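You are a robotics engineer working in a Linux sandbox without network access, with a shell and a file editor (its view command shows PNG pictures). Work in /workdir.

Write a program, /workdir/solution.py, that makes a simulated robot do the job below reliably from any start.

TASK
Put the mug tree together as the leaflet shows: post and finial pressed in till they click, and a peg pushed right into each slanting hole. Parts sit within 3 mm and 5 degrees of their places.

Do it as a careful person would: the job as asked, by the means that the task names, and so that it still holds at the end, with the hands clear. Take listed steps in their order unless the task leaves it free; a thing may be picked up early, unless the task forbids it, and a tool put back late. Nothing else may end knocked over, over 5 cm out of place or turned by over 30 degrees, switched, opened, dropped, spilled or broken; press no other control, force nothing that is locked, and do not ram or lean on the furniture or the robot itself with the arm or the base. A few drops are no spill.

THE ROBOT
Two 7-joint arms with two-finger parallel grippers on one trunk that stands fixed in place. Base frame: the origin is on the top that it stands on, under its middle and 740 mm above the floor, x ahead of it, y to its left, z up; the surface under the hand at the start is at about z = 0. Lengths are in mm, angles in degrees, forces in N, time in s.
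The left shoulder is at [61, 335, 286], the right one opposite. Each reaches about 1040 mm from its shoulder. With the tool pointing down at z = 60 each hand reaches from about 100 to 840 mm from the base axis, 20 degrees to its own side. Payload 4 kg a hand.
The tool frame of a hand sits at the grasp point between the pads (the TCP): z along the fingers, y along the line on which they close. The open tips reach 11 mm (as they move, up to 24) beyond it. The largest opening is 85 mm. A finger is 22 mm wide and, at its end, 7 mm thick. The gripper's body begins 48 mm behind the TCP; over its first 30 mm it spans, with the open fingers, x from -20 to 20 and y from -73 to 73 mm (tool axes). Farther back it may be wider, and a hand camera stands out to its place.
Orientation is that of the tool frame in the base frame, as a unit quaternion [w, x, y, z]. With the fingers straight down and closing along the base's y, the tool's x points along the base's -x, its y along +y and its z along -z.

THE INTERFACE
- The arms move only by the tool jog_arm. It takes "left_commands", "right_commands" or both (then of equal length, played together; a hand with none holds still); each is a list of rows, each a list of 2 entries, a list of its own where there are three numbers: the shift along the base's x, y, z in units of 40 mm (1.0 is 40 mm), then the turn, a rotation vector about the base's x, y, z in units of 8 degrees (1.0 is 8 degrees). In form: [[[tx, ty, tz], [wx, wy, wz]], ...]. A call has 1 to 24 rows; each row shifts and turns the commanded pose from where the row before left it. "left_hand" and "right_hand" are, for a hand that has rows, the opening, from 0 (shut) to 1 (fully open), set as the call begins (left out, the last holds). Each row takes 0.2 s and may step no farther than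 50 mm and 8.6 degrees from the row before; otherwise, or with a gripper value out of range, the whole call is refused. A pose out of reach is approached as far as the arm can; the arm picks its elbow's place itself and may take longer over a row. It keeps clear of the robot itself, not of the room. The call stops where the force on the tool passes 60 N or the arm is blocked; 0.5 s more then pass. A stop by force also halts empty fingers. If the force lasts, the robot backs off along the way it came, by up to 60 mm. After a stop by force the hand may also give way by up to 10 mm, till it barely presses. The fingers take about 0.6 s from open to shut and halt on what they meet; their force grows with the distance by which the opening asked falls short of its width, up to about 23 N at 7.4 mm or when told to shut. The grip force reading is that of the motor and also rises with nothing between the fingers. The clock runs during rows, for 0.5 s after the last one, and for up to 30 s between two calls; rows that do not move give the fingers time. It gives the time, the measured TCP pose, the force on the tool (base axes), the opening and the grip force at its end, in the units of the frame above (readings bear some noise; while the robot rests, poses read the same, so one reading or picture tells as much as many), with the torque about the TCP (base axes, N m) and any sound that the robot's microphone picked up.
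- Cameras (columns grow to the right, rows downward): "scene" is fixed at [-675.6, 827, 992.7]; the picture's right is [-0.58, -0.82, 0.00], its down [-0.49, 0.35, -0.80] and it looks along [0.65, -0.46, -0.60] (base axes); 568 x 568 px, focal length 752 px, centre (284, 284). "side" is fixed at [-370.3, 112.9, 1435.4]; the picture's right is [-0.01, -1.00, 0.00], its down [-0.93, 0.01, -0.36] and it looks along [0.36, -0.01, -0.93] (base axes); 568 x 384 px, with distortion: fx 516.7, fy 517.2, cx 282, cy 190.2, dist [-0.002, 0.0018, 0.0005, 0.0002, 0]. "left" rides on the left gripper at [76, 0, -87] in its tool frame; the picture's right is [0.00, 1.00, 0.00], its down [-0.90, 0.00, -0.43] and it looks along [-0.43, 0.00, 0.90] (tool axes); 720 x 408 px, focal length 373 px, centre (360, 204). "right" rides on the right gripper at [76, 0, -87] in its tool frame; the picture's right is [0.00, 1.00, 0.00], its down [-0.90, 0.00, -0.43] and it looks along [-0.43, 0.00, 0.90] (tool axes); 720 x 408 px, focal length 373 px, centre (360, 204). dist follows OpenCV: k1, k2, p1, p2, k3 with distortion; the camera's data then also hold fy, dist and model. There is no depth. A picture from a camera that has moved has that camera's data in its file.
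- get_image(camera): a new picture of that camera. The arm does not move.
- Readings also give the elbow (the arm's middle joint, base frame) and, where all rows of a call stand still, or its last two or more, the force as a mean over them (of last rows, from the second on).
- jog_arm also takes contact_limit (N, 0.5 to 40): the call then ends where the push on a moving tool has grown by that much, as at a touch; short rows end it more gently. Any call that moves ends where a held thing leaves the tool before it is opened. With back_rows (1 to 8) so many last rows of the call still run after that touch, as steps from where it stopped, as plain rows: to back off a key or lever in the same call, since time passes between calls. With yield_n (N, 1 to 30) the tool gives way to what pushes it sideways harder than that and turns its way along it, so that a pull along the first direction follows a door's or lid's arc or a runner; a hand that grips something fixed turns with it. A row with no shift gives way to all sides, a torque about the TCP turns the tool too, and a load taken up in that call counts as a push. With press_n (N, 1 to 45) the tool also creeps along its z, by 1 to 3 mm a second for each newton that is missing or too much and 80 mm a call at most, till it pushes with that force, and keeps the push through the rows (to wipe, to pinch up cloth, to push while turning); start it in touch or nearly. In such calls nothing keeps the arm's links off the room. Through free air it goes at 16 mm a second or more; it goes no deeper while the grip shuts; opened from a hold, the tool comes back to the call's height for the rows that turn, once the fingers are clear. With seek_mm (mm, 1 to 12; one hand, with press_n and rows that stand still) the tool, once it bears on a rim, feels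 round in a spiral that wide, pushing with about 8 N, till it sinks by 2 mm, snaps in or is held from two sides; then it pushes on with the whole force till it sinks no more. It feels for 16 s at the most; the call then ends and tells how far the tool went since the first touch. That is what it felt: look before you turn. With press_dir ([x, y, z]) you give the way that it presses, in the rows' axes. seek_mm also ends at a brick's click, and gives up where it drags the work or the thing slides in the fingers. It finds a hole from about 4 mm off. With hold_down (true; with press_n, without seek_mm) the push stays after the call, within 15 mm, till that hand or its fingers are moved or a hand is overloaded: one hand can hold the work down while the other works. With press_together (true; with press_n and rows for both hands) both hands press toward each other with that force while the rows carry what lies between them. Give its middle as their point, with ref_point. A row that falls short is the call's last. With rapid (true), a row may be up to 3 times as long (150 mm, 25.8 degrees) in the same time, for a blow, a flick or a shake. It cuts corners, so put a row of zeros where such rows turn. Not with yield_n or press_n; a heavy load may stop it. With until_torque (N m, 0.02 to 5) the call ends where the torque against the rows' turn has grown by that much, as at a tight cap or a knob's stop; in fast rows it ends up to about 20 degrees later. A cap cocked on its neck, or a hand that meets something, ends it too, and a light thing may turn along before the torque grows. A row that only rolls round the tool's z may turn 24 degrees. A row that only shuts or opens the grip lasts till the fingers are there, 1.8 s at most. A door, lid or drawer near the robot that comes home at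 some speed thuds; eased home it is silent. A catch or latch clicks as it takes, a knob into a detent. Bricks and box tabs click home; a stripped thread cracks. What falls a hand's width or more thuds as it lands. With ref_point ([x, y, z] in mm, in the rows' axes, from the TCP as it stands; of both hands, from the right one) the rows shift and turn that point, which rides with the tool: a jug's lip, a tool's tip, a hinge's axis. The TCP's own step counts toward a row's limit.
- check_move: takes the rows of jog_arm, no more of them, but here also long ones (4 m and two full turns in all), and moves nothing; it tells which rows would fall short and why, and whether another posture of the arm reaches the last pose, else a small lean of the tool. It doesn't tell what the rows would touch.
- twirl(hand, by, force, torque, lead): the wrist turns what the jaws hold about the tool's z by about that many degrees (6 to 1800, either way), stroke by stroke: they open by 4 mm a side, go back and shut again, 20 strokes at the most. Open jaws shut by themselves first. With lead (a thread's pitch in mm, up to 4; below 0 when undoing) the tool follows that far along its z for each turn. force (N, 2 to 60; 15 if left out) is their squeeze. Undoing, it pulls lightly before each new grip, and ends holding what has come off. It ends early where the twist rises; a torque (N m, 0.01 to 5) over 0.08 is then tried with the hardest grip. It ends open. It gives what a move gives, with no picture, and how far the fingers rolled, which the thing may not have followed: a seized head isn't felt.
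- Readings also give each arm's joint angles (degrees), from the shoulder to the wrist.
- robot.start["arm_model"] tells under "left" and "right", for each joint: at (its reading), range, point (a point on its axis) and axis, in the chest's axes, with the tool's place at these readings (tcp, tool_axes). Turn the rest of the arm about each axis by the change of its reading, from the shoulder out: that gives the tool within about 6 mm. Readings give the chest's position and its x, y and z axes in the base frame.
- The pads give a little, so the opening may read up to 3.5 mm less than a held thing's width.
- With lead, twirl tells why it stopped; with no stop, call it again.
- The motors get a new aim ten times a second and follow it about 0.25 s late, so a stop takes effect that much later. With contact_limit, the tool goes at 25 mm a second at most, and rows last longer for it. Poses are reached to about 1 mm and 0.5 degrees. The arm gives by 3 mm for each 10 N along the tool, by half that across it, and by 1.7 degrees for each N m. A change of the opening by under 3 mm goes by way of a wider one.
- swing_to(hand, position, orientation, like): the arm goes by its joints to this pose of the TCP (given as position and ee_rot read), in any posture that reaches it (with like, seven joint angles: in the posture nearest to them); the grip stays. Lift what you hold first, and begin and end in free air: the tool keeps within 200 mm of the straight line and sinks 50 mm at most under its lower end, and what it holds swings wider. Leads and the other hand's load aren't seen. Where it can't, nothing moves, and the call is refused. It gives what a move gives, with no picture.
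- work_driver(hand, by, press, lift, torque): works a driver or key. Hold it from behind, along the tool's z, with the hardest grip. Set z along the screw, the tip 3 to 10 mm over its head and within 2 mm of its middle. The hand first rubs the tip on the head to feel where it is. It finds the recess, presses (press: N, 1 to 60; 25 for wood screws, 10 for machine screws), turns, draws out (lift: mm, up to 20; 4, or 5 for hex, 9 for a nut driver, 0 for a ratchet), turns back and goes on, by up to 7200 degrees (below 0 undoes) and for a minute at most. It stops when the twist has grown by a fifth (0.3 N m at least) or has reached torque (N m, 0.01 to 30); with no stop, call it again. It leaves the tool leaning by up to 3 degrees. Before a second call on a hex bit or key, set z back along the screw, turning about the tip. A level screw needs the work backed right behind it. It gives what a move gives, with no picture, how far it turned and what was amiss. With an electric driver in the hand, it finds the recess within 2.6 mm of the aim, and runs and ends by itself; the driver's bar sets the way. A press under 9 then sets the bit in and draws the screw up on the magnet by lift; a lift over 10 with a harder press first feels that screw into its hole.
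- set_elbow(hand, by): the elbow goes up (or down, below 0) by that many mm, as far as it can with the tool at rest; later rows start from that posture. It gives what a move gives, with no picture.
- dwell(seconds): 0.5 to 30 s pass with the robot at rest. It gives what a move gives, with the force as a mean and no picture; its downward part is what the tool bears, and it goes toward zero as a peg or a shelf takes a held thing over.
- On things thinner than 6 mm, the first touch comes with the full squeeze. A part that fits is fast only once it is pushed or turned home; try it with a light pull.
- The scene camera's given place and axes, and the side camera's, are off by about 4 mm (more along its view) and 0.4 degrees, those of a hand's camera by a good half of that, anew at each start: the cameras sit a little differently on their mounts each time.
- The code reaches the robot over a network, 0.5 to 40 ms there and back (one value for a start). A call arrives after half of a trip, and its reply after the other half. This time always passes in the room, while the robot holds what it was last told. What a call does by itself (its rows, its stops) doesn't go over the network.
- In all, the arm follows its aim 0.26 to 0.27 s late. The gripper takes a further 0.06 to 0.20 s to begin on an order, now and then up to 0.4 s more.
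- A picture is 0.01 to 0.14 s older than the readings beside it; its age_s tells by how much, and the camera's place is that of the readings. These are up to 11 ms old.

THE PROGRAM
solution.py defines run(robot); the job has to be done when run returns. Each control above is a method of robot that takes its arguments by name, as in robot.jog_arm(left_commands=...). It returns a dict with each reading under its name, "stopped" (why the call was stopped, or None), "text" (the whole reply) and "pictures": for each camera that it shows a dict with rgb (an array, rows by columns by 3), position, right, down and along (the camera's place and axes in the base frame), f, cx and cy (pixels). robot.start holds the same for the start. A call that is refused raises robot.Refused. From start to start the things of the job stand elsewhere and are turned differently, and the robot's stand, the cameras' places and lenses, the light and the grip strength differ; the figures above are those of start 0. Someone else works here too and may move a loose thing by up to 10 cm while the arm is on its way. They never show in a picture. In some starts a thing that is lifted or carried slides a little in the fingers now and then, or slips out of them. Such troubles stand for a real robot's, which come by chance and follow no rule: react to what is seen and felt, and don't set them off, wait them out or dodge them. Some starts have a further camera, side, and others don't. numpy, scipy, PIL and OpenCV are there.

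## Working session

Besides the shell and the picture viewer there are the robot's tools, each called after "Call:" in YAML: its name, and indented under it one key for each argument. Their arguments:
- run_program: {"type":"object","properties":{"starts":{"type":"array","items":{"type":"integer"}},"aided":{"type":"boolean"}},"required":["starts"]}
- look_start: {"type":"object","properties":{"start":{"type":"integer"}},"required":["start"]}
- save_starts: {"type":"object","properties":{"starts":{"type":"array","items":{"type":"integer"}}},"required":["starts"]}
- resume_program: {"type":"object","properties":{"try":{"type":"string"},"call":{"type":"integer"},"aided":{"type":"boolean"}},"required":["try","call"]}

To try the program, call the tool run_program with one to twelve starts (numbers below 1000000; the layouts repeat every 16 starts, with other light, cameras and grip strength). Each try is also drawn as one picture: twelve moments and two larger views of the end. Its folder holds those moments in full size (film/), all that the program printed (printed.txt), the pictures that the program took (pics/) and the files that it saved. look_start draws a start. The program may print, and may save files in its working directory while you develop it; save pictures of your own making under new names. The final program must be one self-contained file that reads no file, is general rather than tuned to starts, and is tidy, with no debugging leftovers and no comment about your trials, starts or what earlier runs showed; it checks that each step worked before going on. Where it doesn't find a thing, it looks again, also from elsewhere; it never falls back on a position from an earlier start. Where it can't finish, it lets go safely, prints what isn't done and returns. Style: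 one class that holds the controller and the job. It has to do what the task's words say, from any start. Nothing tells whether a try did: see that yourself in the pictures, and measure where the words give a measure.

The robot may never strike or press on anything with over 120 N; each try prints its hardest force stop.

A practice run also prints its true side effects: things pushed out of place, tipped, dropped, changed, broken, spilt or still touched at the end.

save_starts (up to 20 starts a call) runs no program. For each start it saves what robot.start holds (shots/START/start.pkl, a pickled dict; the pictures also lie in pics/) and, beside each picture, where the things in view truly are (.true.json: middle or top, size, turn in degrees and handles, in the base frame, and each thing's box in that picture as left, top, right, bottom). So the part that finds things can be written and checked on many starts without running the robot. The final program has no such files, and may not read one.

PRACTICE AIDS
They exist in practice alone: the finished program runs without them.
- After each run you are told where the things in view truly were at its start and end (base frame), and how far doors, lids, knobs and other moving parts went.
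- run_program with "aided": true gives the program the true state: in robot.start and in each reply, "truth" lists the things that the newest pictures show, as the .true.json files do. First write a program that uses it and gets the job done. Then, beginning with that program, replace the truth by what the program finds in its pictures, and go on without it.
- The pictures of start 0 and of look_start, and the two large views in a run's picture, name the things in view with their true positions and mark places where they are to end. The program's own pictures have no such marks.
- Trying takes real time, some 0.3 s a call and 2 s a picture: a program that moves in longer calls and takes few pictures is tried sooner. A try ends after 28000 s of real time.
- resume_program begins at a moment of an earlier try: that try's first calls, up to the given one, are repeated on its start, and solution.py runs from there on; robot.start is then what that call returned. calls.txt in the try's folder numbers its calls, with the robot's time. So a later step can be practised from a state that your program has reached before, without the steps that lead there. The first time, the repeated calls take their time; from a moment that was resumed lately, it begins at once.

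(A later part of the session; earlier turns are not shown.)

```bash
cd /workdir; cat dev/see.py dev/find.py
```

```text
    # ---------------------------------------------------------------- pictures

    def look(self, hand):
        self.call('dwell', seconds=0.5)
        return self.view(hand, self.robot.get_image(camera=hand)['pictures'][hand])

    def view(self, hand, picture):
        """A hand camera's picture, sorted into kinds of stuff, with how far it sees before it meets the robot."""
        axes = Rotation.from_matrix(np.column_stack([picture['right'], picture['down'], picture['along']]))
        view = dict(hand=hand, given=rigid(axes.as_matrix(), picture['position']), focal=picture['f'],
                    centre=np.array([picture['cx'], picture['cy']]) - 0.5, rgb=picture['rgb'].astype(np.float32))
        smooth = cv2.GaussianBlur(view['rgb'], (0, 0), 0.7) + 2
        tint = np.log(smooth[..., ::2] / smooth[..., 1:2])
        if hand not in self.table_tint:
            cells = self.sample(np.dstack([tint, smooth[..., 1]]), self.project(view, CELLS[20:100, 130:330]))
            cells = cells[cells[..., 2] > 50][:, :2]
            blue = cells[:, 1] - cells[:, 0]
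            self.table_tint[hand] = np.median(cells[blue > np.percentile(blue, 90) - 0.12], axis=0)
        red, blue = np.moveaxis(tint - self.table_tint[hand], 2, 0)
        warm, yellow = red - 0.18, -0.17 - blue
        depth, hue = np.hypot(warm, yellow), np.degrees(np.arctan2(warm, yellow))
        lit = ramp(smooth.max(2), 25, 45)
        view['light'] = smooth.sum(2)
        view['table'] = ramp(np.hypot(red, blue), 0.14, 0.09) * lit
        view['paper'] = ramp(depth, 0.14, 0.09) * ramp(smooth[..., 1], 70, 100)
        view['cherry'] = ramp(depth, 0.25, 0.38) * ramp(abs(hue - 47), 12, 8) * lit
        view['oak'] = ramp(depth, 0.30, 0.38) * ramp(abs(hue - 31), 9, 5) * lit
        view['maple'] = ramp(abs(depth - 0.26), 0.16, 0.10) * ramp(abs(hue - 19), 15, 9) * lit
        fingers = hand_balls(self.opening(hand))
        robot = np.vstack([carry(self.tool(hand), fingers[fingers[:, 2] > -65]), self.arm_balls(hand)[:8],
                           self.arm_balls(self.other(hand), empty=True), *map(self.stand_balls, HANDS),
                           self.balls['mast'], rod((-90, 0, 100), (58, 0, 100), 32)])
        return self.veiled(dict(view, sight=np.full(lit.shape, 5000, np.float32)), robot)

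    def veiled(self, view, balls):
        """The view with its sight cut short where these balls are in the way."""
        balls, size = carry(np.linalg.inv(self.camera(view)), balls), view['sight'].shape[::-1]
        pixels = np.stack(np.meshgrid(*(np.arange(1.5, side, 4) for side in size)), 2)
        balls = balls[balls[:, 2] > -balls[:, 3]].astype(np.float32)
        along = unit(np.insert(pixels - view['centre'], 2, view['focal'], 2)).astype(np.float32) @ balls[:, :3].T
        chord = balls[:, 3] ** 2 - (balls[:, :3] ** 2).sum(1) + along ** 2
        sight = np.where((along > 0) & (chord > 0), along - np.sqrt(abs(chord)), 5000).min(2, initial=5000)
        return dict(view, sight=np.minimum(view['sight'], cv2.resize(sight, size, interpolation=cv2.INTER_NEAREST)))

    def camera(self, view):
        return view['given'] @ self.mount[view['hand']]

    def project(self, view, points):
        local = carry(np.linalg.inv(self.camera(view)), points)
        pixels = view['centre'] + view['focal'] * local[..., :2] / np.maximum(local[..., 2:], 20)
        return np.where(local[..., 2:] > 20, pixels, -99)

    @staticmethod
    def sample(image, pixels):
        flat = np.asarray(pixels, np.float32).reshape(-1, 2)
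        values = cv2.remap(image, np.resize(flat, (len(flat) // 1000 + 1, 1000, 2)), None, cv2.INTER_LINEAR)
        return values.reshape((-1,) + image.shape[2:])[:len(flat)].reshape(pixels.shape[:-1] + image.shape[2:])

    def look_up(self, view, kind, points):
        """How much of a kind of stuff shows at points, and whether the view could show these points at all."""
        pixels = self.project(view, points)
        seen = self.sample(view['sight'], pixels) > np.linalg.norm(points - self.camera(view)[:3, 3], axis=-1)
        return self.sample(view[kind], pixels) * seen, seen

    def edges(self, view, shape, frame, reach):
        """Points of the outline that the view should show, their normals and the pixels at which they were found."""
        edge, is_rim = outline(shape, carry(np.linalg.inv(frame), self.camera(view)[:3, 3]))
        points = carry(frame, edge[:, :3])
        pixels = self.project(view, points)
        normals = unit(edge[:, 3:] @ frame[:3, :3].T @ self.camera(view)[:3, :2])
        keep = np.unique(np.round(pixels / 3) @ (1, 5000), return_index=True)[1]
        keep = keep[self.look_up(view, 'light', points[keep])[1]]
        keep = keep[np.all(abs(pixels[keep] - view['centre']) < view['centre'] - 4, axis=1)]
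        distance = np.linalg.norm(points.mean(0) - self.camera(view)[:3, 3])
        points, pixels, normals, is_rim = points[keep], pixels[keep], normals[keep], is_rim[keep]
        reach = np.clip(reach * view['focal'] / distance, 2, 25)
        offsets = np.arange(-reach - 2, reach + 2.1, 0.5)
        lines, across = pixels[:, None] + offsets[:, None] * normals[:, None], normals[:, None, ::-1] * (1, -1)
        colour = np.mean([self.sample(view['rgb'], lines + side * across) for side in (-0.8, 0, 0.8)], 0)
        wood, light = self.sample(view[shape['wood']], lines), colour.sum(2) + 10
        step = np.linalg.norm(colour[:, 2:] - colour[:, :-2], axis=2)
        darker = ramp(light[:, 8:] / light[:, :-8], 0.75, 0.55)
        other = np.where(is_rim[:, None], darker, np.maximum(darker, 1 - wood[:, 8:]))
        peak = (step[:, 3:-3] >= step[:, 2:-4]) & (step[:, 3:-3] >= step[:, 4:-2])
        score = np.minimum(step[:, 3:-3], 40) * peak * wood[:, :-8] * other * (1 - 0.3 * abs(offsets[4:-4]) / reach)
        best, rows = score.argmax(1), np.arange(len(points))
        before, at, after = (step[rows, best + k] for k in (2, 3, 4))
        offset = offsets[best + 4] + 0.25 * (after - before) / np.maximum(2 * at - before - after, 1e-3)
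        found = score[rows, best] > 4
        return dict(points=points[found], normals=normals[found], at=(pixels + offset[:, None] * normals)[found],
                    rim=is_rim[found], expected=len(points), reach=reach)

    def misses(self, view, part, reach):
        """How far a body's outline is off in a view, and how that changes with the camera's mount and the body's pose."""
        mark = self.edges(view, part['shape'], part['frame'], reach)
        between = np.linalg.inv(self.camera(view)) @ part['pivot']
        points, normals = carry(np.linalg.inv(part['pivot']), mark['points']), mark['normals']
        local = carry(between, points)
        plane = local[:, :2] / local[:, 2:]
        pull = np.column_stack([normals, -(plane * normals).sum(1)]) * view['focal'] / local[:, 2:]
        own_pull = pull @ between[:3, :3]
        return dict(mark, miss=((view['centre'] + view['focal'] * plane - mark['at']) * normals).sum(1),
                    by_mount=-np.hstack([pull, np.radians(np.cross(local, pull))]),
                    by_body=np.column_stack([own_pull, np.radians(np.cross(points, own_pull)), np.ones(len(pull))]))

    def fit(self, views, bodies, reaches=(8, 5, 3, 1.5, 0.8), learn=False):
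        """Fit the bodies' outlines to the views, along with the cameras' mounts, looking so many mm for each edge.

        Gives their poses and the share of each outline that was found."""
        size, mounts, fitted = 12 + 7 * len(bodies), dict(self.mount), bodies
        prior = np.diag(np.concatenate([np.zeros(12)] + [np.append(part['doubt'], 0.4) ** -2.0 for part in bodies]))
        prior[:12, :12] = np.linalg.inv(self.mount_doubt)
        state = np.zeros(size)
        for reach in reaches:
            rows, expected = [], np.zeros(len(bodies))
            marks = []  # DEV
            for k, part, view in [(k, part, view) for k, part in enumerate(fitted) for view in part.get('views', views)]:
                mark, first = self.misses(view, part, reach), 6 * HANDS.index(view['hand'])
                jac = np.zeros((len(mark['miss']), size))
                jac[:, first:first + 6], jac[:, 12 + 7 * k:19 + 7 * k] = mark['by_mount'], mark['by_body']
                rows.append((jac, mark['miss'] + state[18 + 7 * k], np.where(mark['rim'], 2, 100 / max(len(jac), 25)),
                             np.full(len(jac), 0.3 * mark['reach'] + 0.3), np.full(len(jac), k)))
                expected[k] += mark['expected']
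                marks.append((view, mark))  # DEV
            jac, miss, trust, scale, owner = map(np.concatenate, zip(*rows))
            change = np.zeros(size)
            for _ in range(4):
                weighted = jac.T * trust / (1 + ((miss + jac @ change) / scale) ** 2) ** 2
                normal = prior + weighted @ jac
                change = -np.linalg.solve(normal, prior @ state + weighted @ miss)
            state += change
            self.mount = {hand: mounts[hand] @ nudge(state[6 * k:6 * k + 6]) for k, hand in enumerate(HANDS)}
            fitted = [displaced(part, state[12 + 7 * k:18 + 7 * k]) for k, part in enumerate(bodies)]
        shares = np.bincount(owner, abs(miss + jac @ change) < 1.2, len(bodies)) / np.maximum(expected, 30)
        self.dbg = dict(marks=marks, miss=miss + jac @ change, state=state, expected=expected, mount=self.mount, sd=np.sqrt(np.diag(np.linalg.inv(normal))))  # DEV
        if learn and shares.min() > 0.5:
            self.mount_doubt = np.linalg.inv(normal)[:12, :12] + np.diag(np.tile([0.25] * 3 + [0.05] * 3, 2) ** 2)
        else:
            self.mount = mounts
        return [part['frame'] for part in fitted], shares

    # ---------------------------------------------------------------- finding things

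    def match(self, views, shape, frames):
        """For each of many poses: how much more of the shape's wood shows inside its outline than around it."""
        heights = np.linspace(0.04, 0.96, 12) * shape['length']
        radii, axes = girth(shape, heights)[:, None], frames[:, None, :3, 2]
        spine = frames[:, None, :3, 3] + heights[:, None] * axes
        ends = frames[:, None, :3, 3] + np.repeat([-5, shape['length'] + 5], 3)[:, None] * axes
        sums = np.zeros((2, 2, len(frames)))
        for view in views:
            side = unit(np.cross(axes, spine - self.camera(view)[:3, 3]))
            inside = np.hstack([spine + way * radii * side for way in (-0.65, 0.65)])
            around = np.hstack([spine + way * (1.15 * radii + 3) * side for way in (-1, 1)] + [ends])
            sums += [np.sum(self.look_up(view, shape['wood'], points), 2) for points in (inside, around)]
        return sums[0, 0] / np.maximum(sums[0, 1], 10) - sums[1, 0] / np.maximum(sums[1, 1], 1)

    def search(self, views, part, widen=1.0, tries=150):
        """The body at the pose that matches best within its doubt, and how well that matches."""
        best = np.zeros(6)
        for scale in np.array([1, 0.5, 0.25]) * widen:
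            changes = np.vstack([best, best + self.random.normal(0, scale, (tries, 6)) * part['doubt']])
            scores = self.match(views, part['shape'], displaced(part, changes)['frame'])
            scores -= 0.02 * np.linalg.norm(changes / part['doubt'], axis=1)
            best = changes[scores.argmax()]
        return displaced(part, best), scores.max()

    def agreement(self, views, kind, height, least=2):
        """For each cell of the map, the share of the views that show this stuff at that height over it."""
        total, count = np.sum([self.look_up(view, kind, CELLS + height * Z) for view in views], 0)
        return total / np.maximum(count, least)

    def find_foot(self, views, ground):
        radius = np.hypot(*np.mgrid[-16:17, -16:17]) * CELL
        disc, ring = radius < 60, abs(radius - 75) < 5
        cherry = self.agreement(views, 'cherry', 12, len(views) / 3)
        score = cv2.filter2D(cherry, -1, disc / disc.sum() - 0.5 * ring / ring.sum()) * ground
        return CELLS.reshape(-1, 3)[score.argmax()] if score.max() > 0.4 else None

    def chart(self, views):
        """Map the walls and the leaflets; gives the heights of all else on the table, and where that may be."""
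        def shown(kind, height):
            return np.any([self.look_up(view, kind, CELLS + height * Z)[0] > 0.7 for view in views], 0)

        def patches(mask, least):
            labels = ndimage.label(ndimage.binary_opening(mask))[0]
            return (np.bincount(labels.ravel())[labels] * CELL ** 2 > least) & (labels > 0)

        self.bare |= patches(shown('table', 0), 20000)
        self.paper |= shown('paper', 0)
        xs, ys = (np.percentile(values, (0.1, 99.9)) for values in CELLS[self.bare, :2].T)
        self.fence(xs[1], *ys)
        x, y = CELLS[..., 0], CELLS[..., 1]
        table = (x > xs[0] + 10) & (y > ys[0] + 10) & (y < ys[1] - 10)
        leaflets = patches(self.paper & ~self.bare & table & (x > xs[0] + 200) & (x < xs[1] - 20), 8000)
        behind = ndimage.grey_closing(np.cumsum(np.cumsum(leaflets, 0) > 0, 0) * CELL, (1, 41))
        self.leaflets = np.clip((behind - CELL / 2) / np.tan(np.radians(LEAFLET_LEAN)), 0, LEAFLET_HEIGHT)
        heights = np.full(x.shape, 80.0)
        for height in (60, 40, 20, 0):
            heights[shown('table', height) | shown('paper', height) | (shown('oak', height) & (height > 0))] = height
        ground = table & (behind == 0)
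        return ndimage.grey_opening(heights * ground, 2), ground

    def fence(self, front, right, left):
        """Widen the space that is known to be free of walls."""
        self.bounds = np.maximum(self.bounds, (front, -right, left))
        for name, outward, bound in zip(('front', 'right', 'left'), (X, -Y, Y), self.bounds):
            self.solids[name] = -np.append(outward, bound)[None]

    def set_relief(self, heights):
        """Tabulate the distance from the leaflets and from the low things that are no part of the tree."""
        for name in ['tree', *self.loose]:
            balls = self.balls.get(name, np.zeros((0, 4)))
            for ball in balls[balls[:, 2] < 80]:
                under = np.linalg.norm(CELLS[..., :2] - ball[:2], axis=2) < ball[3] + 7
                heights = np.where(under, 0, heights)
        levels = np.arange(0, LEAFLET_HEIGHT + 3 * CELL, CELL)
        free = levels + CELL / 2 > np.maximum(heights, self.leaflets)[..., None]
        self.relief = (ndimage.distance_transform_edt(free, CELL) - 0.6 * CELL).astype(np.float32)

    def candidates(self, views, shape, ground):
        """Likely poses of parts of a shape that stand or lie on this ground, each with how well it fits."""
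        length, thick, inner = shape['length'], shape['profile'][1].max(), ndimage.binary_erosion(ground, iterations=4)
        for height, standing in ((min(0.8 * length, 85), True), (thick, False), (thick + 15, False)):
            labels, count = ndimage.label((self.agreement(views, shape['wood'], height) > 0.6) & ground, np.ones((3, 3)))
            for patch in (labels == label + 1 for label in range(count)):
                points, centre = CELLS[patch], CELLS[patch].mean(0)
                if standing:
                    guesses = [body(shape, rigid(at=centre + 3 * Z), rigid(at=centre), (4, 4, 3, 0.7, 0.7, 0.1))]
                elif len(points) * CELL ** 2 > 0.4 * length * thick and inner[patch].mean() > 0.3:
                    along = np.linalg.svd(points - centre, full_matrices=False)[2][0]
                    pivots = [pose(centre + height * Z, way, Z) for way in (along, -along)]
                    guesses = [body(shape, pivot @ rigid(at=-length / 2 * Z), pivot, (3, 4, length / 12, 6, 4, 0.1))
                               for pivot in pivots]
                else:
                    continue
                for guess, score in (self.search(views, guess, tries=60) for guess in guesses):
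                    if score > 0.25:
                        (frame,), (share,) = self.fit(views, [guess], (6, 4, 2))
                        yield share + score / 2 + 0.1 * standing, frame

    def find_parts(self, views, ground):
        """Find the loose parts that are still wanted."""
        ground = ground & (np.linalg.norm(CELLS - self.tree[:3, 3] * (1, 1, 0), axis=2) > 69)
        wanted = [STEPS[step]['shape']['name'] for step in STEPS if step not in self.done]
        for part in [*self.held.values(), *self.loose.values()]:
            if part['shape']['name'] in wanted:
                wanted.remove(part['shape']['name'])
        found = [(score, shape, frame) for shape in (POST, PEG, FINIAL) if shape['name'] in wanted
                 for score, frame in self.candidates(views, shape, ground)]
        for score, shape, frame in sorted(found, key=lambda entry: -entry[0]):
            balls = carry(frame, shape['balls'])
            known = np.vstack([self.balls[name] for name in ['tree', *self.loose]])
            apart = cdist(balls[:, :3], known[:, :3]) - known[:, 3]
            if score > 0.65 and shape['name'] in wanted and apart.min() > -2 and balls[:, 2].min() > 0:
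                wanted.remove(shape['name'])
                self.note(f"{shape['name']} {len(self.loose)}", shape, frame)
        self.square_pegs()
        return not wanted

    def square_pegs(self):
        """Pegs that stand in their board are taken to have an edge along its rows."""
        pegs = [part for part in self.loose.values() if part['shape'] is PEG and part['frame'][2, 2] > 0.95]
        steps = [complex(*(a['frame'] - b['frame'])[:2, 3]) for a, b in itertools.combinations(pegs, 2)]
        along_rows = [step ** 4 for step in steps if abs(np.log(abs(step) / 76)) > 0.2 and abs(step) < 114]
        if along_rows:
            self.board_turn = np.degrees(np.angle(sum(along_rows))) / 4
        for peg in pegs:
            peg['frame'] = pose(peg['frame'][:3, 3], peg['frame'][:3, 2], bearing(self.board_turn + FACET / 2))

    def forget(self, name):
        self.loose.pop(name, None)
        self.balls.pop(name, None)

    def note(self, name, shape, frame):
        self.loose[name], self.balls[name] = dict(shape=shape, frame=frame), carry(frame, shape['balls'])

    # ---------------------------------------------------------------- the tree

    def hole(self, step, tree=None):
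        return (self.tree if tree is None else tree) @ STEPS[step]['hole']

    def seat(self, step, tree=None):
        return self.hole(step, tree) @ rigid(at=-STEPS[step]['depth'] * Z)

    def rest(self, step, share=1.0):
        """The pose in which a step's part comes to rest, or on a share of the way down to it."""
        sag = share * EDGE_SAG * (step in PEG_STEPS)
        return self.seat(step) @ rigid(at=6 * Z) @ rigid(turn(Y, -sag)) @ rigid(at=-6 * Z)

    def filled(self):
        """The steps whose holes have a part in them, whether it sits well or not."""
        return self.done | (self.loose.keys() & STEPS.keys())

    def set_tree(self, frame):
        self.tree = frame
        parts = [carry(self.rest(step), STEPS[step]['shape']['balls']) for step in self.done - {'post'}]
        self.balls['tree'] = np.vstack([carry(frame, (TRUNK if 'post' in self.done else FOOT)['balls']), *parts])

    def tree_body(self, tilt=0.1):
        """The tree as it stands, with its open holes."""
        shape = TRUNK if 'post' in self.done else FOOT
        for step in set(STEPS if 'post' in self.done else ['post']) - self.filled():
            if not any(self.inside(hand, step) for hand in self.held):
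                shape = drilled(shape, [STEPS[step]['hole']], STEPS[step]['radius'])
        upright = pose(self.tree[:3, 3] * (1, 1, 0), Z, self.tree[:3, 0])
        return body(shape, upright, upright, (4, 4, 0.2, tilt, tilt, 3))

    def find_turn(self, views, span):
        """The tree's pose at the turn within a span that shows the most holes or pegs where they belong."""
        angles = np.arange(-span, span + 1, 1.5)
        trees, scores = spun(self.tree, angles), -abs(angles) / 1000
        for view, step in itertools.product(views, PEG_STEPS):
            holes = self.hole(step, trees)
            mouths, outward = holes[:, :3, 3], unit(holes[:, :3, 2] * (1, 1, 0))
            facing = ramp((unit(self.camera(view)[:3, 3] - mouths) * outward).sum(1), 0.15, 0.4)
            inside = self.look_up(view, 'light', carry(holes, [(0, 0, 0), (0, 3, 0), (0, -3, 0)]))[0]
            around = np.minimum(*(self.look_up(view, 'light', mouths + rise * Z)[0] for rise in (-10, 10)))
            scores += facing * ramp(inside / (around[:, None] + 1), 0.8, 0.4).mean(1) * (inside.min(1) > 0)
            if step in self.filled():
                scores += self.look_up(view, 'maple', carry(holes, [(-0.09 * z, 0, z) for z in (15, 30, 45, 60)]))[0].mean(1) / 2
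        if scores.max() < 0.4:
            raise Failed('the holes of the post are not to be seen')
        return trees[ndimage.uniform_filter1d(scores, 3).argmax()]

    def locate_tree(self, views, span=0, learn=False):
        """Fit the tree near where it is thought to be, first looking for its turn within a span of degrees."""
        if span and 'post' in self.done:
            (self.tree,), _ = self.fit(views, [dict(self.tree_body(), shape=TRUNK)], (12, 6, 3))
            self.tree = self.find_turn(views, span)
        (frame,), (share,) = self.fit(views, [self.tree_body()], learn=learn)
        if share < 0.35:
            raise Failed('the tree is not where it was')
        self.set_tree(frame)

    def past_tree(self, views):
        """The views without what the foot and the post hide."""
        return [self.veiled(view, carry(self.tree, (TRUNK if 'post' in self.done else FOOT)['balls'])) for view in views]

    def in_hole(self, views, step):
        """The pose of the part that is in a step's hole, if one is."""
        seat, lean = self.rest(step), 3 if step in PEG_STEPS else 0.7
        views = self.past_tree(views)
        guess, score = self.search(views, body(STEPS[step]['shape'], seat, seat, (0.5, 0.5, 4, lean, lean, 0.1)))
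        (frame,), (share,) = self.fit(views, [guess], (4, 2, 1, 0.7))
        return pose(frame[:3, 3], frame[:3, 2], seat[:3, 0]) if score > 0.25 and share > 0.35 else None

    def short_of(self, step, frame):
        """How far a part is from the bottom of a step's hole."""
        return (frame - self.seat(step))[:3, 3] @ self.seat(step)[:3, 2]

    def aside(self, step, frame):
        """By how many degrees a peg points to the side of its hole's axis."""
        return np.degrees(frame[:3, 2] @ self.hole(step)[:3, 1])

    def judge(self, step, frame, doubt=0.0):
        """Count a step as done if its part, seen at this pose, sits well; else note the part for touching up."""
        good, on_facet = step in self.done, False
        self.done.discard(step)
        self.forget(step)
        if frame is not None:
            short = self.short_of(step, frame)
            if step in PEG_STEPS:
                sag, aside = SLANT - np.degrees(np.arcsin(frame[2, 2])), self.aside(step, frame)
                good = max(sag + 0.35, np.hypot(sag, min(abs(aside), 0.75 * sag))) < MOST_LEAN + doubt
                on_facet = sag * ramp(short, 11, 1) > EDGE_SAG + 0.5
            if good and short < 1.8:
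                self.done.add(step)
            else:
                self.note(step, STEPS[step]['shape'], frame @ rigid(turn(Z, 0 if on_facet else FACET / 2)))
        self.set_tree(self.tree)
```

```bash
cd /workdir; cat dev/job.py
```

```text
    # ---------------------------------------------------------------- looking round

    def free_hands(self):
        return [hand for hand in HANDS if hand not in self.held]

    def overview(self, hand, middle, spread, height, views):
        """A view of the table from high up near some y, from a place unlike those of the earlier views."""
        eyes = self.random.uniform((100, -spread, height), (400, spread, height + 80), (250, 3)) + middle * Y
        tools = np.array([viewpoint(eye, np.array([190, 0.4 * eye[1] + 0.6 * middle, 0]), bearing(angle))
                          for eye, angle in zip(eyes, self.random.uniform(0, 360, len(eyes)))])
        apart = cdist(eyes, [(0, 0, 0)] + [view['given'][:3, 3] for view in views]).min(1)
        self.go_to_any(hand, tools, abs(tools[:, 0, 1]) - np.minimum(apart, 250) / 150, 'look over the table')
        return self.look(hand)

    def watch(self, hand, target, distance, across, sweep=np.zeros((0, 4))):
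        """A view of a point from the side, square to some directions, and clear of balls that the other hand will sweep."""
        ways = np.array([bearing(angle, rise) for angle in range(0, 360, 15) for rise in (8, 20, 33, 46, 60)])
        sights = np.insert(target + np.linspace(25, distance, 16)[:, None] * ways[:, None], 3, 0, 2)
        partner = np.vstack([self.arm_balls(self.other(hand), empty=True), sweep])
        upright = np.hypot(*(target - self.tree[:3, 3])[:2]) < BARREL
        ways = ways[self.room(sights, np.vstack([partner, *map(self.stand_balls, HANDS)]), ['tree'] * int(upright)) > 8]
        square = (unit(ways * (1, 1, 0)) @ unit(np.reshape(across, (-1, 3)) * (1, 1, 0)).T) ** 2
        tools = [viewpoint(target + (distance + extra) * way, target, up) for way in ways for extra in (0, 70, 160)
                 for up in (Z, -Z, np.cross(Z, way), np.cross(way, Z))]
        penalties = 2 * (ways[:, 2] ** 2 + square.sum(1))[:, None] + np.repeat((0, 0.4, 1.0), 4)
        joints, costs = self.rate(hand, np.array(tools)[:, None], self.riders(hand), 15, (), partner)
        self.swing_to_best(hand, joints, costs + penalties.ravel(), 'watch from the side')
        return self.look(hand)

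    def inspect(self):
        """Look the tree over from several sides, and take stock of what sits well in its holes."""
        views, middle = [], self.tree[:3, 3] + 160 * Z
        for hand in (2 * self.free_hands())[:2]:
            for _ in range(2 if self.done - {'post'} else 1):
                views.append(self.watch(hand, middle, 280, [view['given'][:3, 3] - middle for view in views]))
            self.park(hand)
        self.locate_tree(views, 180, learn=True)
        frames = {step: self.in_hole(views, step) for step in list(STEPS)[1:]}
        asides = [self.aside(step, frames[step]) for step in PEG_STEPS if frames[step] is not None]
        if len(asides) > 3:
            self.tree = self.tree @ rigid(turn(Z, -np.mean(asides) / np.cos(np.radians(SLANT))))
        for step, frame in frames.items():
            self.judge(step, frame)

    def survey(self):
        """Find the foot and all loose parts afresh, and map what is in the way."""
        views, middle, inspected = [], 0, False
        if self.tree is None:
            views = [self.overview(hand, self.arms[hand]['points'][0, 1], 30, 560, []) for hand in HANDS]
            foot = self.find_foot(views, self.chart(views)[1])
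            self.tree = None if foot is None else rigid(at=foot)
        for name in self.loose.keys() - PEG_STEPS:
            self.forget(name)
        for offset in (0, 0, 350, -350):
            middle = middle if self.tree is None else self.tree[1, 3]
            for hand in self.free_hands():
                self.park(self.other(hand))
                for _ in range(4):
                    views.append(self.overview(hand, middle + offset, 330, 440, views))
            self.park(hand)
            heights, ground = self.chart(views)
            if (foot := self.find_foot(views, ground)) is None:
                continue
            self.set_tree(pose(foot, Z, None if self.tree is None else self.tree[:3, 0]))
            self.locate_tree(views, learn=True)
            if 'post' in self.done and not inspected:
                self.inspect()
            elif not inspected and (frame := self.in_hole(views, 'post')) is not None:
                self.note('post', POST, frame)
            inspected = True
            complete = self.find_parts(views, ground)
            self.set_relief(heights)
            if complete:
                return
        if not inspected:
            raise Failed('the foot is not to be found')

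    # ---------------------------------------------------------------- picking up

    def insertions(self, step, hold, tree=None):
        """Tracks that bring a part from some way out into a step's hole and draw back, at each turn about its axis."""
        tools = [spun(place, np.arange(FACET / 2, 360, FACET)) @ hold
                 for place in (self.hole(step, tree) @ rigid(at=FAR * Z), self.seat(step, tree))]
        return np.stack(tools + [backed(tools[-1])], 1)

    def rate_insertions(self, hand, step, hold, width, tracks):
        """Postures and costs for such tracks, with the other arm taken to be out of the way."""
        balls = STEPS[step]['shape']['balls']
        outside = carry(np.linalg.inv(hold), balls[balls[:, 2] > STEPS[step]['depth'] + 25])
        own = np.vstack([hand_balls(width + 20), outside])
        return self.rate(hand, tracks, own, 3, [step], self.elbow_room(self.other(hand)))

    def plan_pick(self, hand, step):
        """Ways for a hand to take a part for a step, with their first postures and costs."""
        shape, plans, onward = STEPS[step]['shape'], [], {}
        names = [step] if step in self.loose else [name for name in self.loose.keys() - STEPS if self.loose[name]['shape'] is shape]
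        partner = (self.elbow_room if step in self.loose else self.arm_balls)(self.other(hand))
        for name, (rank, (height, width, leans)) in itertools.product(sorted(names), enumerate(shape['grasps'])):
            frame = self.loose[name]['frame']
            lying = frame[2, 2] < 0.4
            if rank and not lying:
                continue
            opening = width + (9 if lying else 20)
            own = np.vstack([hand_balls(opening), hand_balls(width)[:12]])
            frames = spun(frame, np.arange(0, 360, 6 if lying else FACET))
            for (k, lean), back in itertools.product(enumerate(leans), (0, 4, 8, 12, 15, 17.5, 19.5) if lying else (0,)):
                hold, lift = grasp(height, lean, back), LIFT * (Z if lying else frame[:3, 2]) * (name != step)
                tools = frames @ hold
                last = self.rolled(step, self.seat(step), frames) @ hold if name == step else shifted(tools, lift)
                joints, costs = self.rate(hand, np.stack([backed(tools), tools, last], 1), own, 1, [name], partner, give=6)
                if np.isfinite(costs.min()) and name != step and (rank, lean) not in onward:
                    onward[rank, lean] = self.rate_insertions(hand, step, hold, width, self.insertions(step, hold))[1].min()
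                best = costs.argmin()
                cost = costs[best] + 0.1 * k + back / 20 + 2 * (lying and not rank) + onward.get((rank, lean), 0)
                plans.append(dict(name=name, shape=shape, hand=hand, grasp=hold, width=width, opening=opening,
                                  frame=frames[best], lift=lift, joints=joints[best], cost=cost))
        return plans

    def fetch(self, step):
        """Take a part for a step with the hand that can best put it in; gives that hand."""
        plans = [plan for hand in HANDS for plan in self.plan_pick(hand, step)]
        if not any(np.isfinite(plan['cost']) for plan in plans):
            raise Failed(f'no loose part for the {step} is within sight and reach')
        first = min(plans, key=lambda plan: plan['cost'])
        hand = first['hand']
        plans = [plan for plan in plans if plan['hand'] == hand]
        self.grip(hand, first['opening'])
        plan = plans[self.swing_to_best(hand, *([plan[key] for plan in plans] for key in ('joints', 'cost')), f'take the {step}')]
        if plan['name'] == step:
            views = self.watch_hole(hand, step, plan['frame'] @ plan['grasp'], plan['opening'])
            self.locate_tree(views)
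            frame = self.in_hole(views, step)
        else:
            middle = rigid(at=carry(plan['frame'], plan['shape']['length'] / 2 * Z))
            (frame,), (share,) = self.fit(self.past_tree([self.look(hand)]),
                                          [body(plan['shape'], plan['frame'], middle, (3, 3, 0.7, 0.7, 0.7, 2))])
            frame = frame if share > 0.35 else None
        if frame is None:
            raise Failed(f"the {plan['shape']['name']} is not where it was")
        frame = pose(frame[:3, 3], frame[:3, 2], plan['frame'][:3, 0])
        self.take(hand, frame @ plan['grasp'], plan['width'], plan['opening'], plan['shape']['name'])
        hold = np.linalg.inv(frame) @ self.tool(hand)
        self.held[hand] = dict(plan, grasp=hold, taken=hold)
        self.forget(plan['name'])
        if plan['name'] != step:
            self.jog(hand, shifted(self.aim[hand], 0.35 * plan['lift']), step=5)
            self.jog(hand, shifted(self.aim[hand], 0.65 * plan['lift']), step=15)
            self.measure(hand, [self.look(hand)])
        return hand

    def take(self, hand, tool, width, opening, what):
        """Go in to a pose along the fingers, and close them there on something of this width."""
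        try:
            self.jog(hand, backed(tool), **{hand + '_hand': opening / 85})
            self.jog(hand, tool, step=10, contact_limit=8)
            if self.now['stopped']:
                self.shift(hand, -1.5 * tool[:3, 2])
            if abs(self.grip(hand, 0) - width + 1) > 4:
                raise Failed(f'the fingers missed the {what}')
        except Failed:
            self.release(hand, opening)
            raise

    def carried(self, hand):
        return self.tool(hand) @ np.linalg.inv(self.held[hand]['grasp'])

    def off_pads(self, hand, frame):
        """By how much the held part, if it were at this pose, would miss the pads."""
        shape, opening = self.held[hand]['shape'], self.opening(hand)
        heights = np.arange(shape['length'])
        x, _, z = carry(np.linalg.inv(self.tool(hand)) @ frame, heights[:, None] * Z).T
        beside = np.maximum(np.abs([x, z - tip_reach(opening) + 19]) - [[11], [19]], 0)
        return max(0, (np.hypot(np.hypot(*beside), opening / 2) - girth(shape, heights)).min())

    def measure(self, hand, views, tilt=None, hasty=False):
        """See how the part sits between the fingers; given a doubt of the tree's tilt, also how the tree stands."""
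        part, before, clear, fits = self.held[hand], self.carried(hand), self.past_tree(views), []
        taken = self.tool(hand) @ np.linalg.inv(part['taken'])
        slips = [(shifted(taken, -slip * Z), 1.5) for slip in (0, 7, -7, 14, -14, 21, 28)]
        for frame, widen in [(before, 0.5), (before, 4)] + slips:
            guess = body(part['shape'], frame, self.tool(hand), (2.5, 0.7, 2.5, 1.5, 5, 1.5))
            bodies = [self.search(clear, dict(guess, views=clear), widen, int(100 + 120 * widen))[0]]
            frames, shares = self.fit(views, bodies + ([self.tree_body(tilt)] if tilt else []), (5, 3, 1.5, 0.8))
            shift, spin = np.linalg.norm(gap(before, frames[0]), axis=1)
            fits.append((shares[0] - self.off_pads(hand, frames[0]) / 10 - (shift + spin) / 400, frames, shares))
            if hasty or fits[-1][0] > 0.66:
                break
        _, frames, shares = max(fits, key=lambda fit: fit[0])
        if shares[0] < 0.3:
            raise Failed(f"the {part['shape']['name']} is not to be seen in the hand")
        part['grasp'] = np.linalg.inv(pose(frames[0][:3, 3], frames[0][:3, 2], before[:3, 0])) @ self.tool(hand)
        if tilt:
            if shares[1] < 0.3:
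                raise Failed('the tree is not where it was')
            self.set_tree(frames[1])

    def put_back(self, hand):
        """Set the held part down where it was taken from."""
        part = self.held[hand]
        tools = spun(part['frame'], np.arange(0, 360, 10)) @ part['grasp']
        tracks = np.stack([shifted(tools, part['lift']), tools, backed(tools)], 1)
        k = self.swing_to_best(hand, *self.rate(hand, tracks, hand_balls(part['opening']), -2), 'put the part down')
        if self.lead(hand, tools[k], step=10, contact_limit=5) and part['frame'][2, 2] > 0.9:
            self.lead(hand, self.aim[hand], press_n=8, press_dir=[0, 0, -1], seek_mm=5)
        self.release(hand, part['opening'])
        self.note(part['name'], part['shape'], part['frame'])

    # ---------------------------------------------------------------- turning the tree

    def effort(self, trees):
        """For poses of the tree, how hard the worst of the open peg holes is to reach."""
        steps, hold, here, costs = [step for step in PEG_STEPS if step not in self.filled()], grasp(76, 30), self.tree, []
        tracks = np.vstack([self.insertions(step, hold, tree) for tree in trees for step in steps])
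        self.balls['tree'] = carry(trees[0], TRUNK['balls'])
        for hand in HANDS:
            costs.append(self.rate_insertions(hand, steps[0], hold, 16, tracks)[1].reshape(len(trees), len(steps), -1).min(2))
        self.set_tree(here)
        return np.min(costs, 0).max(1)

    def best_stand(self):
        """The turn and the shift of the tree that bring its open holes within easy reach."""
        angles = np.array(sorted(range(-90, 90, 15), key=abs))
        stands = np.vstack([self.stand_balls(hand) for hand in HANDS])
        for shift in [0 * X] + [35 * bearing(angle) for angle in range(0, 360, 60)]:
            tree = shifted(self.tree, shift)
            if shift.any() and self.room(carry(shifted(tree, 8 * Z), FOOT['balls']), stands, ['tree', 'table']) < 0:
                continue
            costs = self.effort(spun(tree, angles)) + 0.3 * (angles != 0) + abs(angles) / 600
            if np.isfinite(costs.min()):
                return angles[costs.argmin()], shift
        raise Failed('the holes of the post are out of reach')

    def turn_tree(self):
        """Lift the tree by its neck and set it down turned, if some hole is hard to reach as it stands."""
        if self.effort([self.tree])[0] < (3 if self.done - {'post'} else 1.4):
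            return
        angle, shift = self.best_stand()
        if not angle and not shift.any():
            return
        grips = spun(pose(self.tree[:3, 3] + (TOP - 2) * Z, -Z), np.arange(0, 360, 30))
        moves = [shifted(grips @ rigid(turn(Z, -share * angle)), share * shift) for share in np.linspace(0, 1, 4)]
        tracks = np.stack([backed(grips), *moves, backed(moves[-1])], 1)
        rated = {hand: self.rate(hand, tracks, hand_balls(44), 3, ['tree']) for hand in self.free_hands()}
        hand = min(rated, key=lambda hand: rated[hand][1].min())
        self.grip(hand, 44)
        first = grips[self.swing_to_best(hand, *rated[hand], 'turn the tree')]
        self.locate_tree([self.look(hand)])
        self.take(hand, rigid(first[:3, :3], self.tree[:3, 3] + (TOP - 2) * Z), 29, 44, 'neck of the post')
        hold, raised = np.linalg.inv(self.tool(hand)) @ self.tree, shifted(self.aim[hand], 4 * Z)
        try:
            self.jog(hand, raised, shifted(raised @ rigid(turn(Z, -angle)), shift), step=18)
            self.shift(hand, -5 * Z, step=2)
            self.set_tree(self.tool(hand) @ hold)
        finally:
            self.release(hand, 44)
        self.inspect()

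    # ---------------------------------------------------------------- putting in

    def rolled(self, step, place, frames):
        """A place in or before a step's hole at the rolls nearest to those of some poses; a peg has an edge down."""
        x = frames[:, :3, 0] @ place[:3, :3]
        rolls = np.degrees(np.arctan2(x[:, 1], x[:, 0]))
        return spun(place, FACET * (rolls // FACET + 0.5) if step in PEG_STEPS else rolls)

    def holding_at(self, hand, step, place):
        """The nearest tool pose that has the held part at such a place."""
        return self.rolled(step, place, self.carried(hand)[None])[0] @ self.held[hand]['grasp']

    def lined_up(self, hand, step, out):
        """The tool pose that has the part so far before its hole; a peg is aimed high, whence it slides down into it."""
        return self.holding_at(hand, step, self.hole(step) @ rigid(at=(0.4 * (step in PEG_STEPS), 0, out)))

    def watch_hole(self, hand, step, home, opening):
        """Set the other camera where it sees from the side how a hand goes to a home pose; gives both cameras' views."""
        own, hole = self.look(hand), self.hole(step)
        across = hole[:3, 2] if step in PEG_STEPS else own['given'][:3, 3] - hole[:3, 3]
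        sweep = np.vstack([carry(tool, hand_balls(opening)) for tool in (home, backed(home))])
        return [own, self.watch(self.other(hand), carry(hole, 25 * Z), 190, across, sweep)]

    def both_views(self, at_once=False):
        if not at_once:
            self.call('dwell', seconds=0.5)
        return [self.view(hand, self.robot.get_image(camera=hand)['pictures'][hand]) for hand in HANDS]

    def offer(self, hand, step):
        """Bring the part just before its hole and line it up by sight."""
        part = self.held[hand]
        self.swing_to_best(hand, *self.rate_insertions(hand, step, part['grasp'], part['width'],
                                                       self.insertions(step, part['grasp'])), f'put in the {step}')
        self.measure(hand, self.watch_hole(hand, step, self.lined_up(hand, step, -STEPS[step]['depth']), part['opening']), 0.1)
        for _ in range(3):
            self.jog(hand, self.lined_up(hand, step, NEAR), step=10, contact_limit=6)
            self.measure(hand, self.both_views(), 0.1)
            shift, spin = gap(self.tool(hand), self.lined_up(hand, step, NEAR))
            if np.linalg.norm(shift) < 3 and np.linalg.norm(spin) < 2:
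                break
        self.jog(hand, self.lined_up(hand, step, NEAR), step=10)

    def press(self, hand, step):
        """Press the post or the finial down; tells whether it clicked."""
        self.heard = ''
        for depth in (self.short_of(step, self.carried(hand)) + 2.5, 2, 2):
            if self.shift(hand, -depth * Z, step=3, contact_limit=12) or 'snap' in self.heard:
                break
        self.shift(hand, np.clip(self.now[hand + '_force'][2] / 2 - 1, 0, 8) * Z)
        return 'snap' in self.heard

    def enter(self, hand, step):
        """Slide a peg half-way in; tells whether it went in, rather than push the tree before it."""
        self.jog(hand, self.lined_up(hand, step, -ENTRY), step=4)
        before = self.tree
        try:
            self.measure(hand, self.both_views(at_once=True), 1.0, hasty=True)
        except Failed:
            return False
        tip, pushed = self.tip(hand, step), np.linalg.norm((self.hole(step) - self.hole(step, before))[:3, 3])
        self.set_tree(pose(self.tree[:3, 3] * (1, 1, 0), Z, self.tree[:3, 0]))
        return np.hypot(*tip[:2]) < 2.5 and tip[2] < 3 - ENTRY and pushed < 4

    def slide(self, hand, step):
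        """Slide a peg home and lower it to its angle of rest, without lingering; tells whether it went in."""
        if self.tip(hand, step)[2] > 3 - ENTRY and not self.enter(hand, step):
            return False
        shares = (0.4, 1) if self.short_of(step, self.carried(hand)) > 3 else (1,)
        self.jog(hand, *(self.holding_at(hand, step, self.rest(step, share) @ rigid(at=-0.4 * Z)) for share in shares), step=12)
        return True

    def insert(self, hand, step):
        """Put the held part right into its hole and let go, drawing back and aiming anew where it catches."""
        try:
            for _ in range(5):
                if not self.inside(hand, step):
                    self.offer(hand, step)
                if (self.slide if step in PEG_STEPS else self.press)(hand, step):
                    return self.release(hand, self.held[hand]['opening'])
                self.draw_out(hand, step)
                self.locate_tree(self.both_views())
            raise Failed(f'the {step} will not go in')
        except Failed:
            if hand in self.held and np.linalg.norm(self.tip(hand, step)) < 2 * FAR:
                self.draw_out(hand, step)
            raise

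    def tip(self, hand, step):
        """Where the held part's tip is, in the frame of a step's hole."""
        return carry(np.linalg.inv(self.hole(step)), self.carried(hand)[:3, 3])

    def inside(self, hand, step):
        tip = self.tip(hand, step)
        return np.hypot(*tip[:2]) < 15 and -30 < tip[2] < 0

    def draw_out(self, hand, step):
        self.shift(hand, max(FAR - self.tip(hand, step)[2], 0) * self.hole(step)[:3, 2], step=3)

    def carry_out(self, step):
        """One step of the leaflet, from picking up its part to seeing how it sits."""
        if step in PEG_STEPS and step not in self.loose:
            self.turn_tree()
        hand = next(iter(self.held), None) or self.fetch(step)
        self.insert(hand, step)
        self.done.add(step)
        self.set_tree(self.tree)
        if step in PEG_STEPS:
            views = self.both_views()
            self.locate_tree(views)
            self.judge(step, self.in_hole(views, step), doubt=0.35)
        self.stand_back()
        if step not in PEG_STEPS or step not in self.filled() or self.done >= set(PEG_STEPS):
            self.inspect()

    # ---------------------------------------------------------------- the job

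    def stand_back(self):
        """Bring both hands out of the way, keeping hold of a part that is carried."""
        for hand in HANDS:
            if self.opening(hand) < 5:
                self.grip(hand, 20)
        if self.tree is None:
            for hand in HANDS:
                self.shift(hand, max(10, 400 - self.tool(hand)[2, 3]) * Z, step=45)
            balls = np.vstack([self.arm_balls(hand) for hand in HANDS] + [self.stand_balls(hand) + (320, 0, 0, 100) for hand in HANDS])
            low, high = (balls[:, :2] - balls[:, 3:]).min(0) - 20, (balls[:, :2] + balls[:, 3:]).max(0) + 20
            self.fence(high[0], low[1], high[1])
            return
        self.park_both()
        for hand in self.free_hands():
            if self.opening(hand) < 80:
                self.grip(hand, 85)

    def next_step(self, attempts):
        """The first step that is left, or else the first that the part in a hand is good for."""
        left = [step for step in STEPS if step not in self.done and attempts[step] < 6]
        for part in self.held.values():
            left = [step for step in left if STEPS[step]['shape'] is part['shape'] and step not in self.loose]
        return left[0] if left else None

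    def assemble(self):
        setbacks, attempts = Counter(), Counter()
        while len(self.done) < len(STEPS) and max(setbacks.values(), default=0) < 5:
            try:
                self.stand_back()
                self.survey()
                while step := self.next_step(attempts):
                    self.carry_out(step)
                    attempts[step] += 1
                break
            except (Failed, self.robot.Refused) as failure:
                print(f'Looking again, since {failure}.')
                setbacks[len(self.done)] += 1
        for action in [partial(self.put_back, hand) for hand in self.held] + [self.stand_back]:
            try:
                action()
            except (Failed, self.robot.Refused) as failure:
                print(f'Could not clear away, since {failure}.')
        missing = [step for step in STEPS if step not in self.done]
        print(f"Not done: {', '.join(missing)}." if missing else 'The mug tree is put together.')
```

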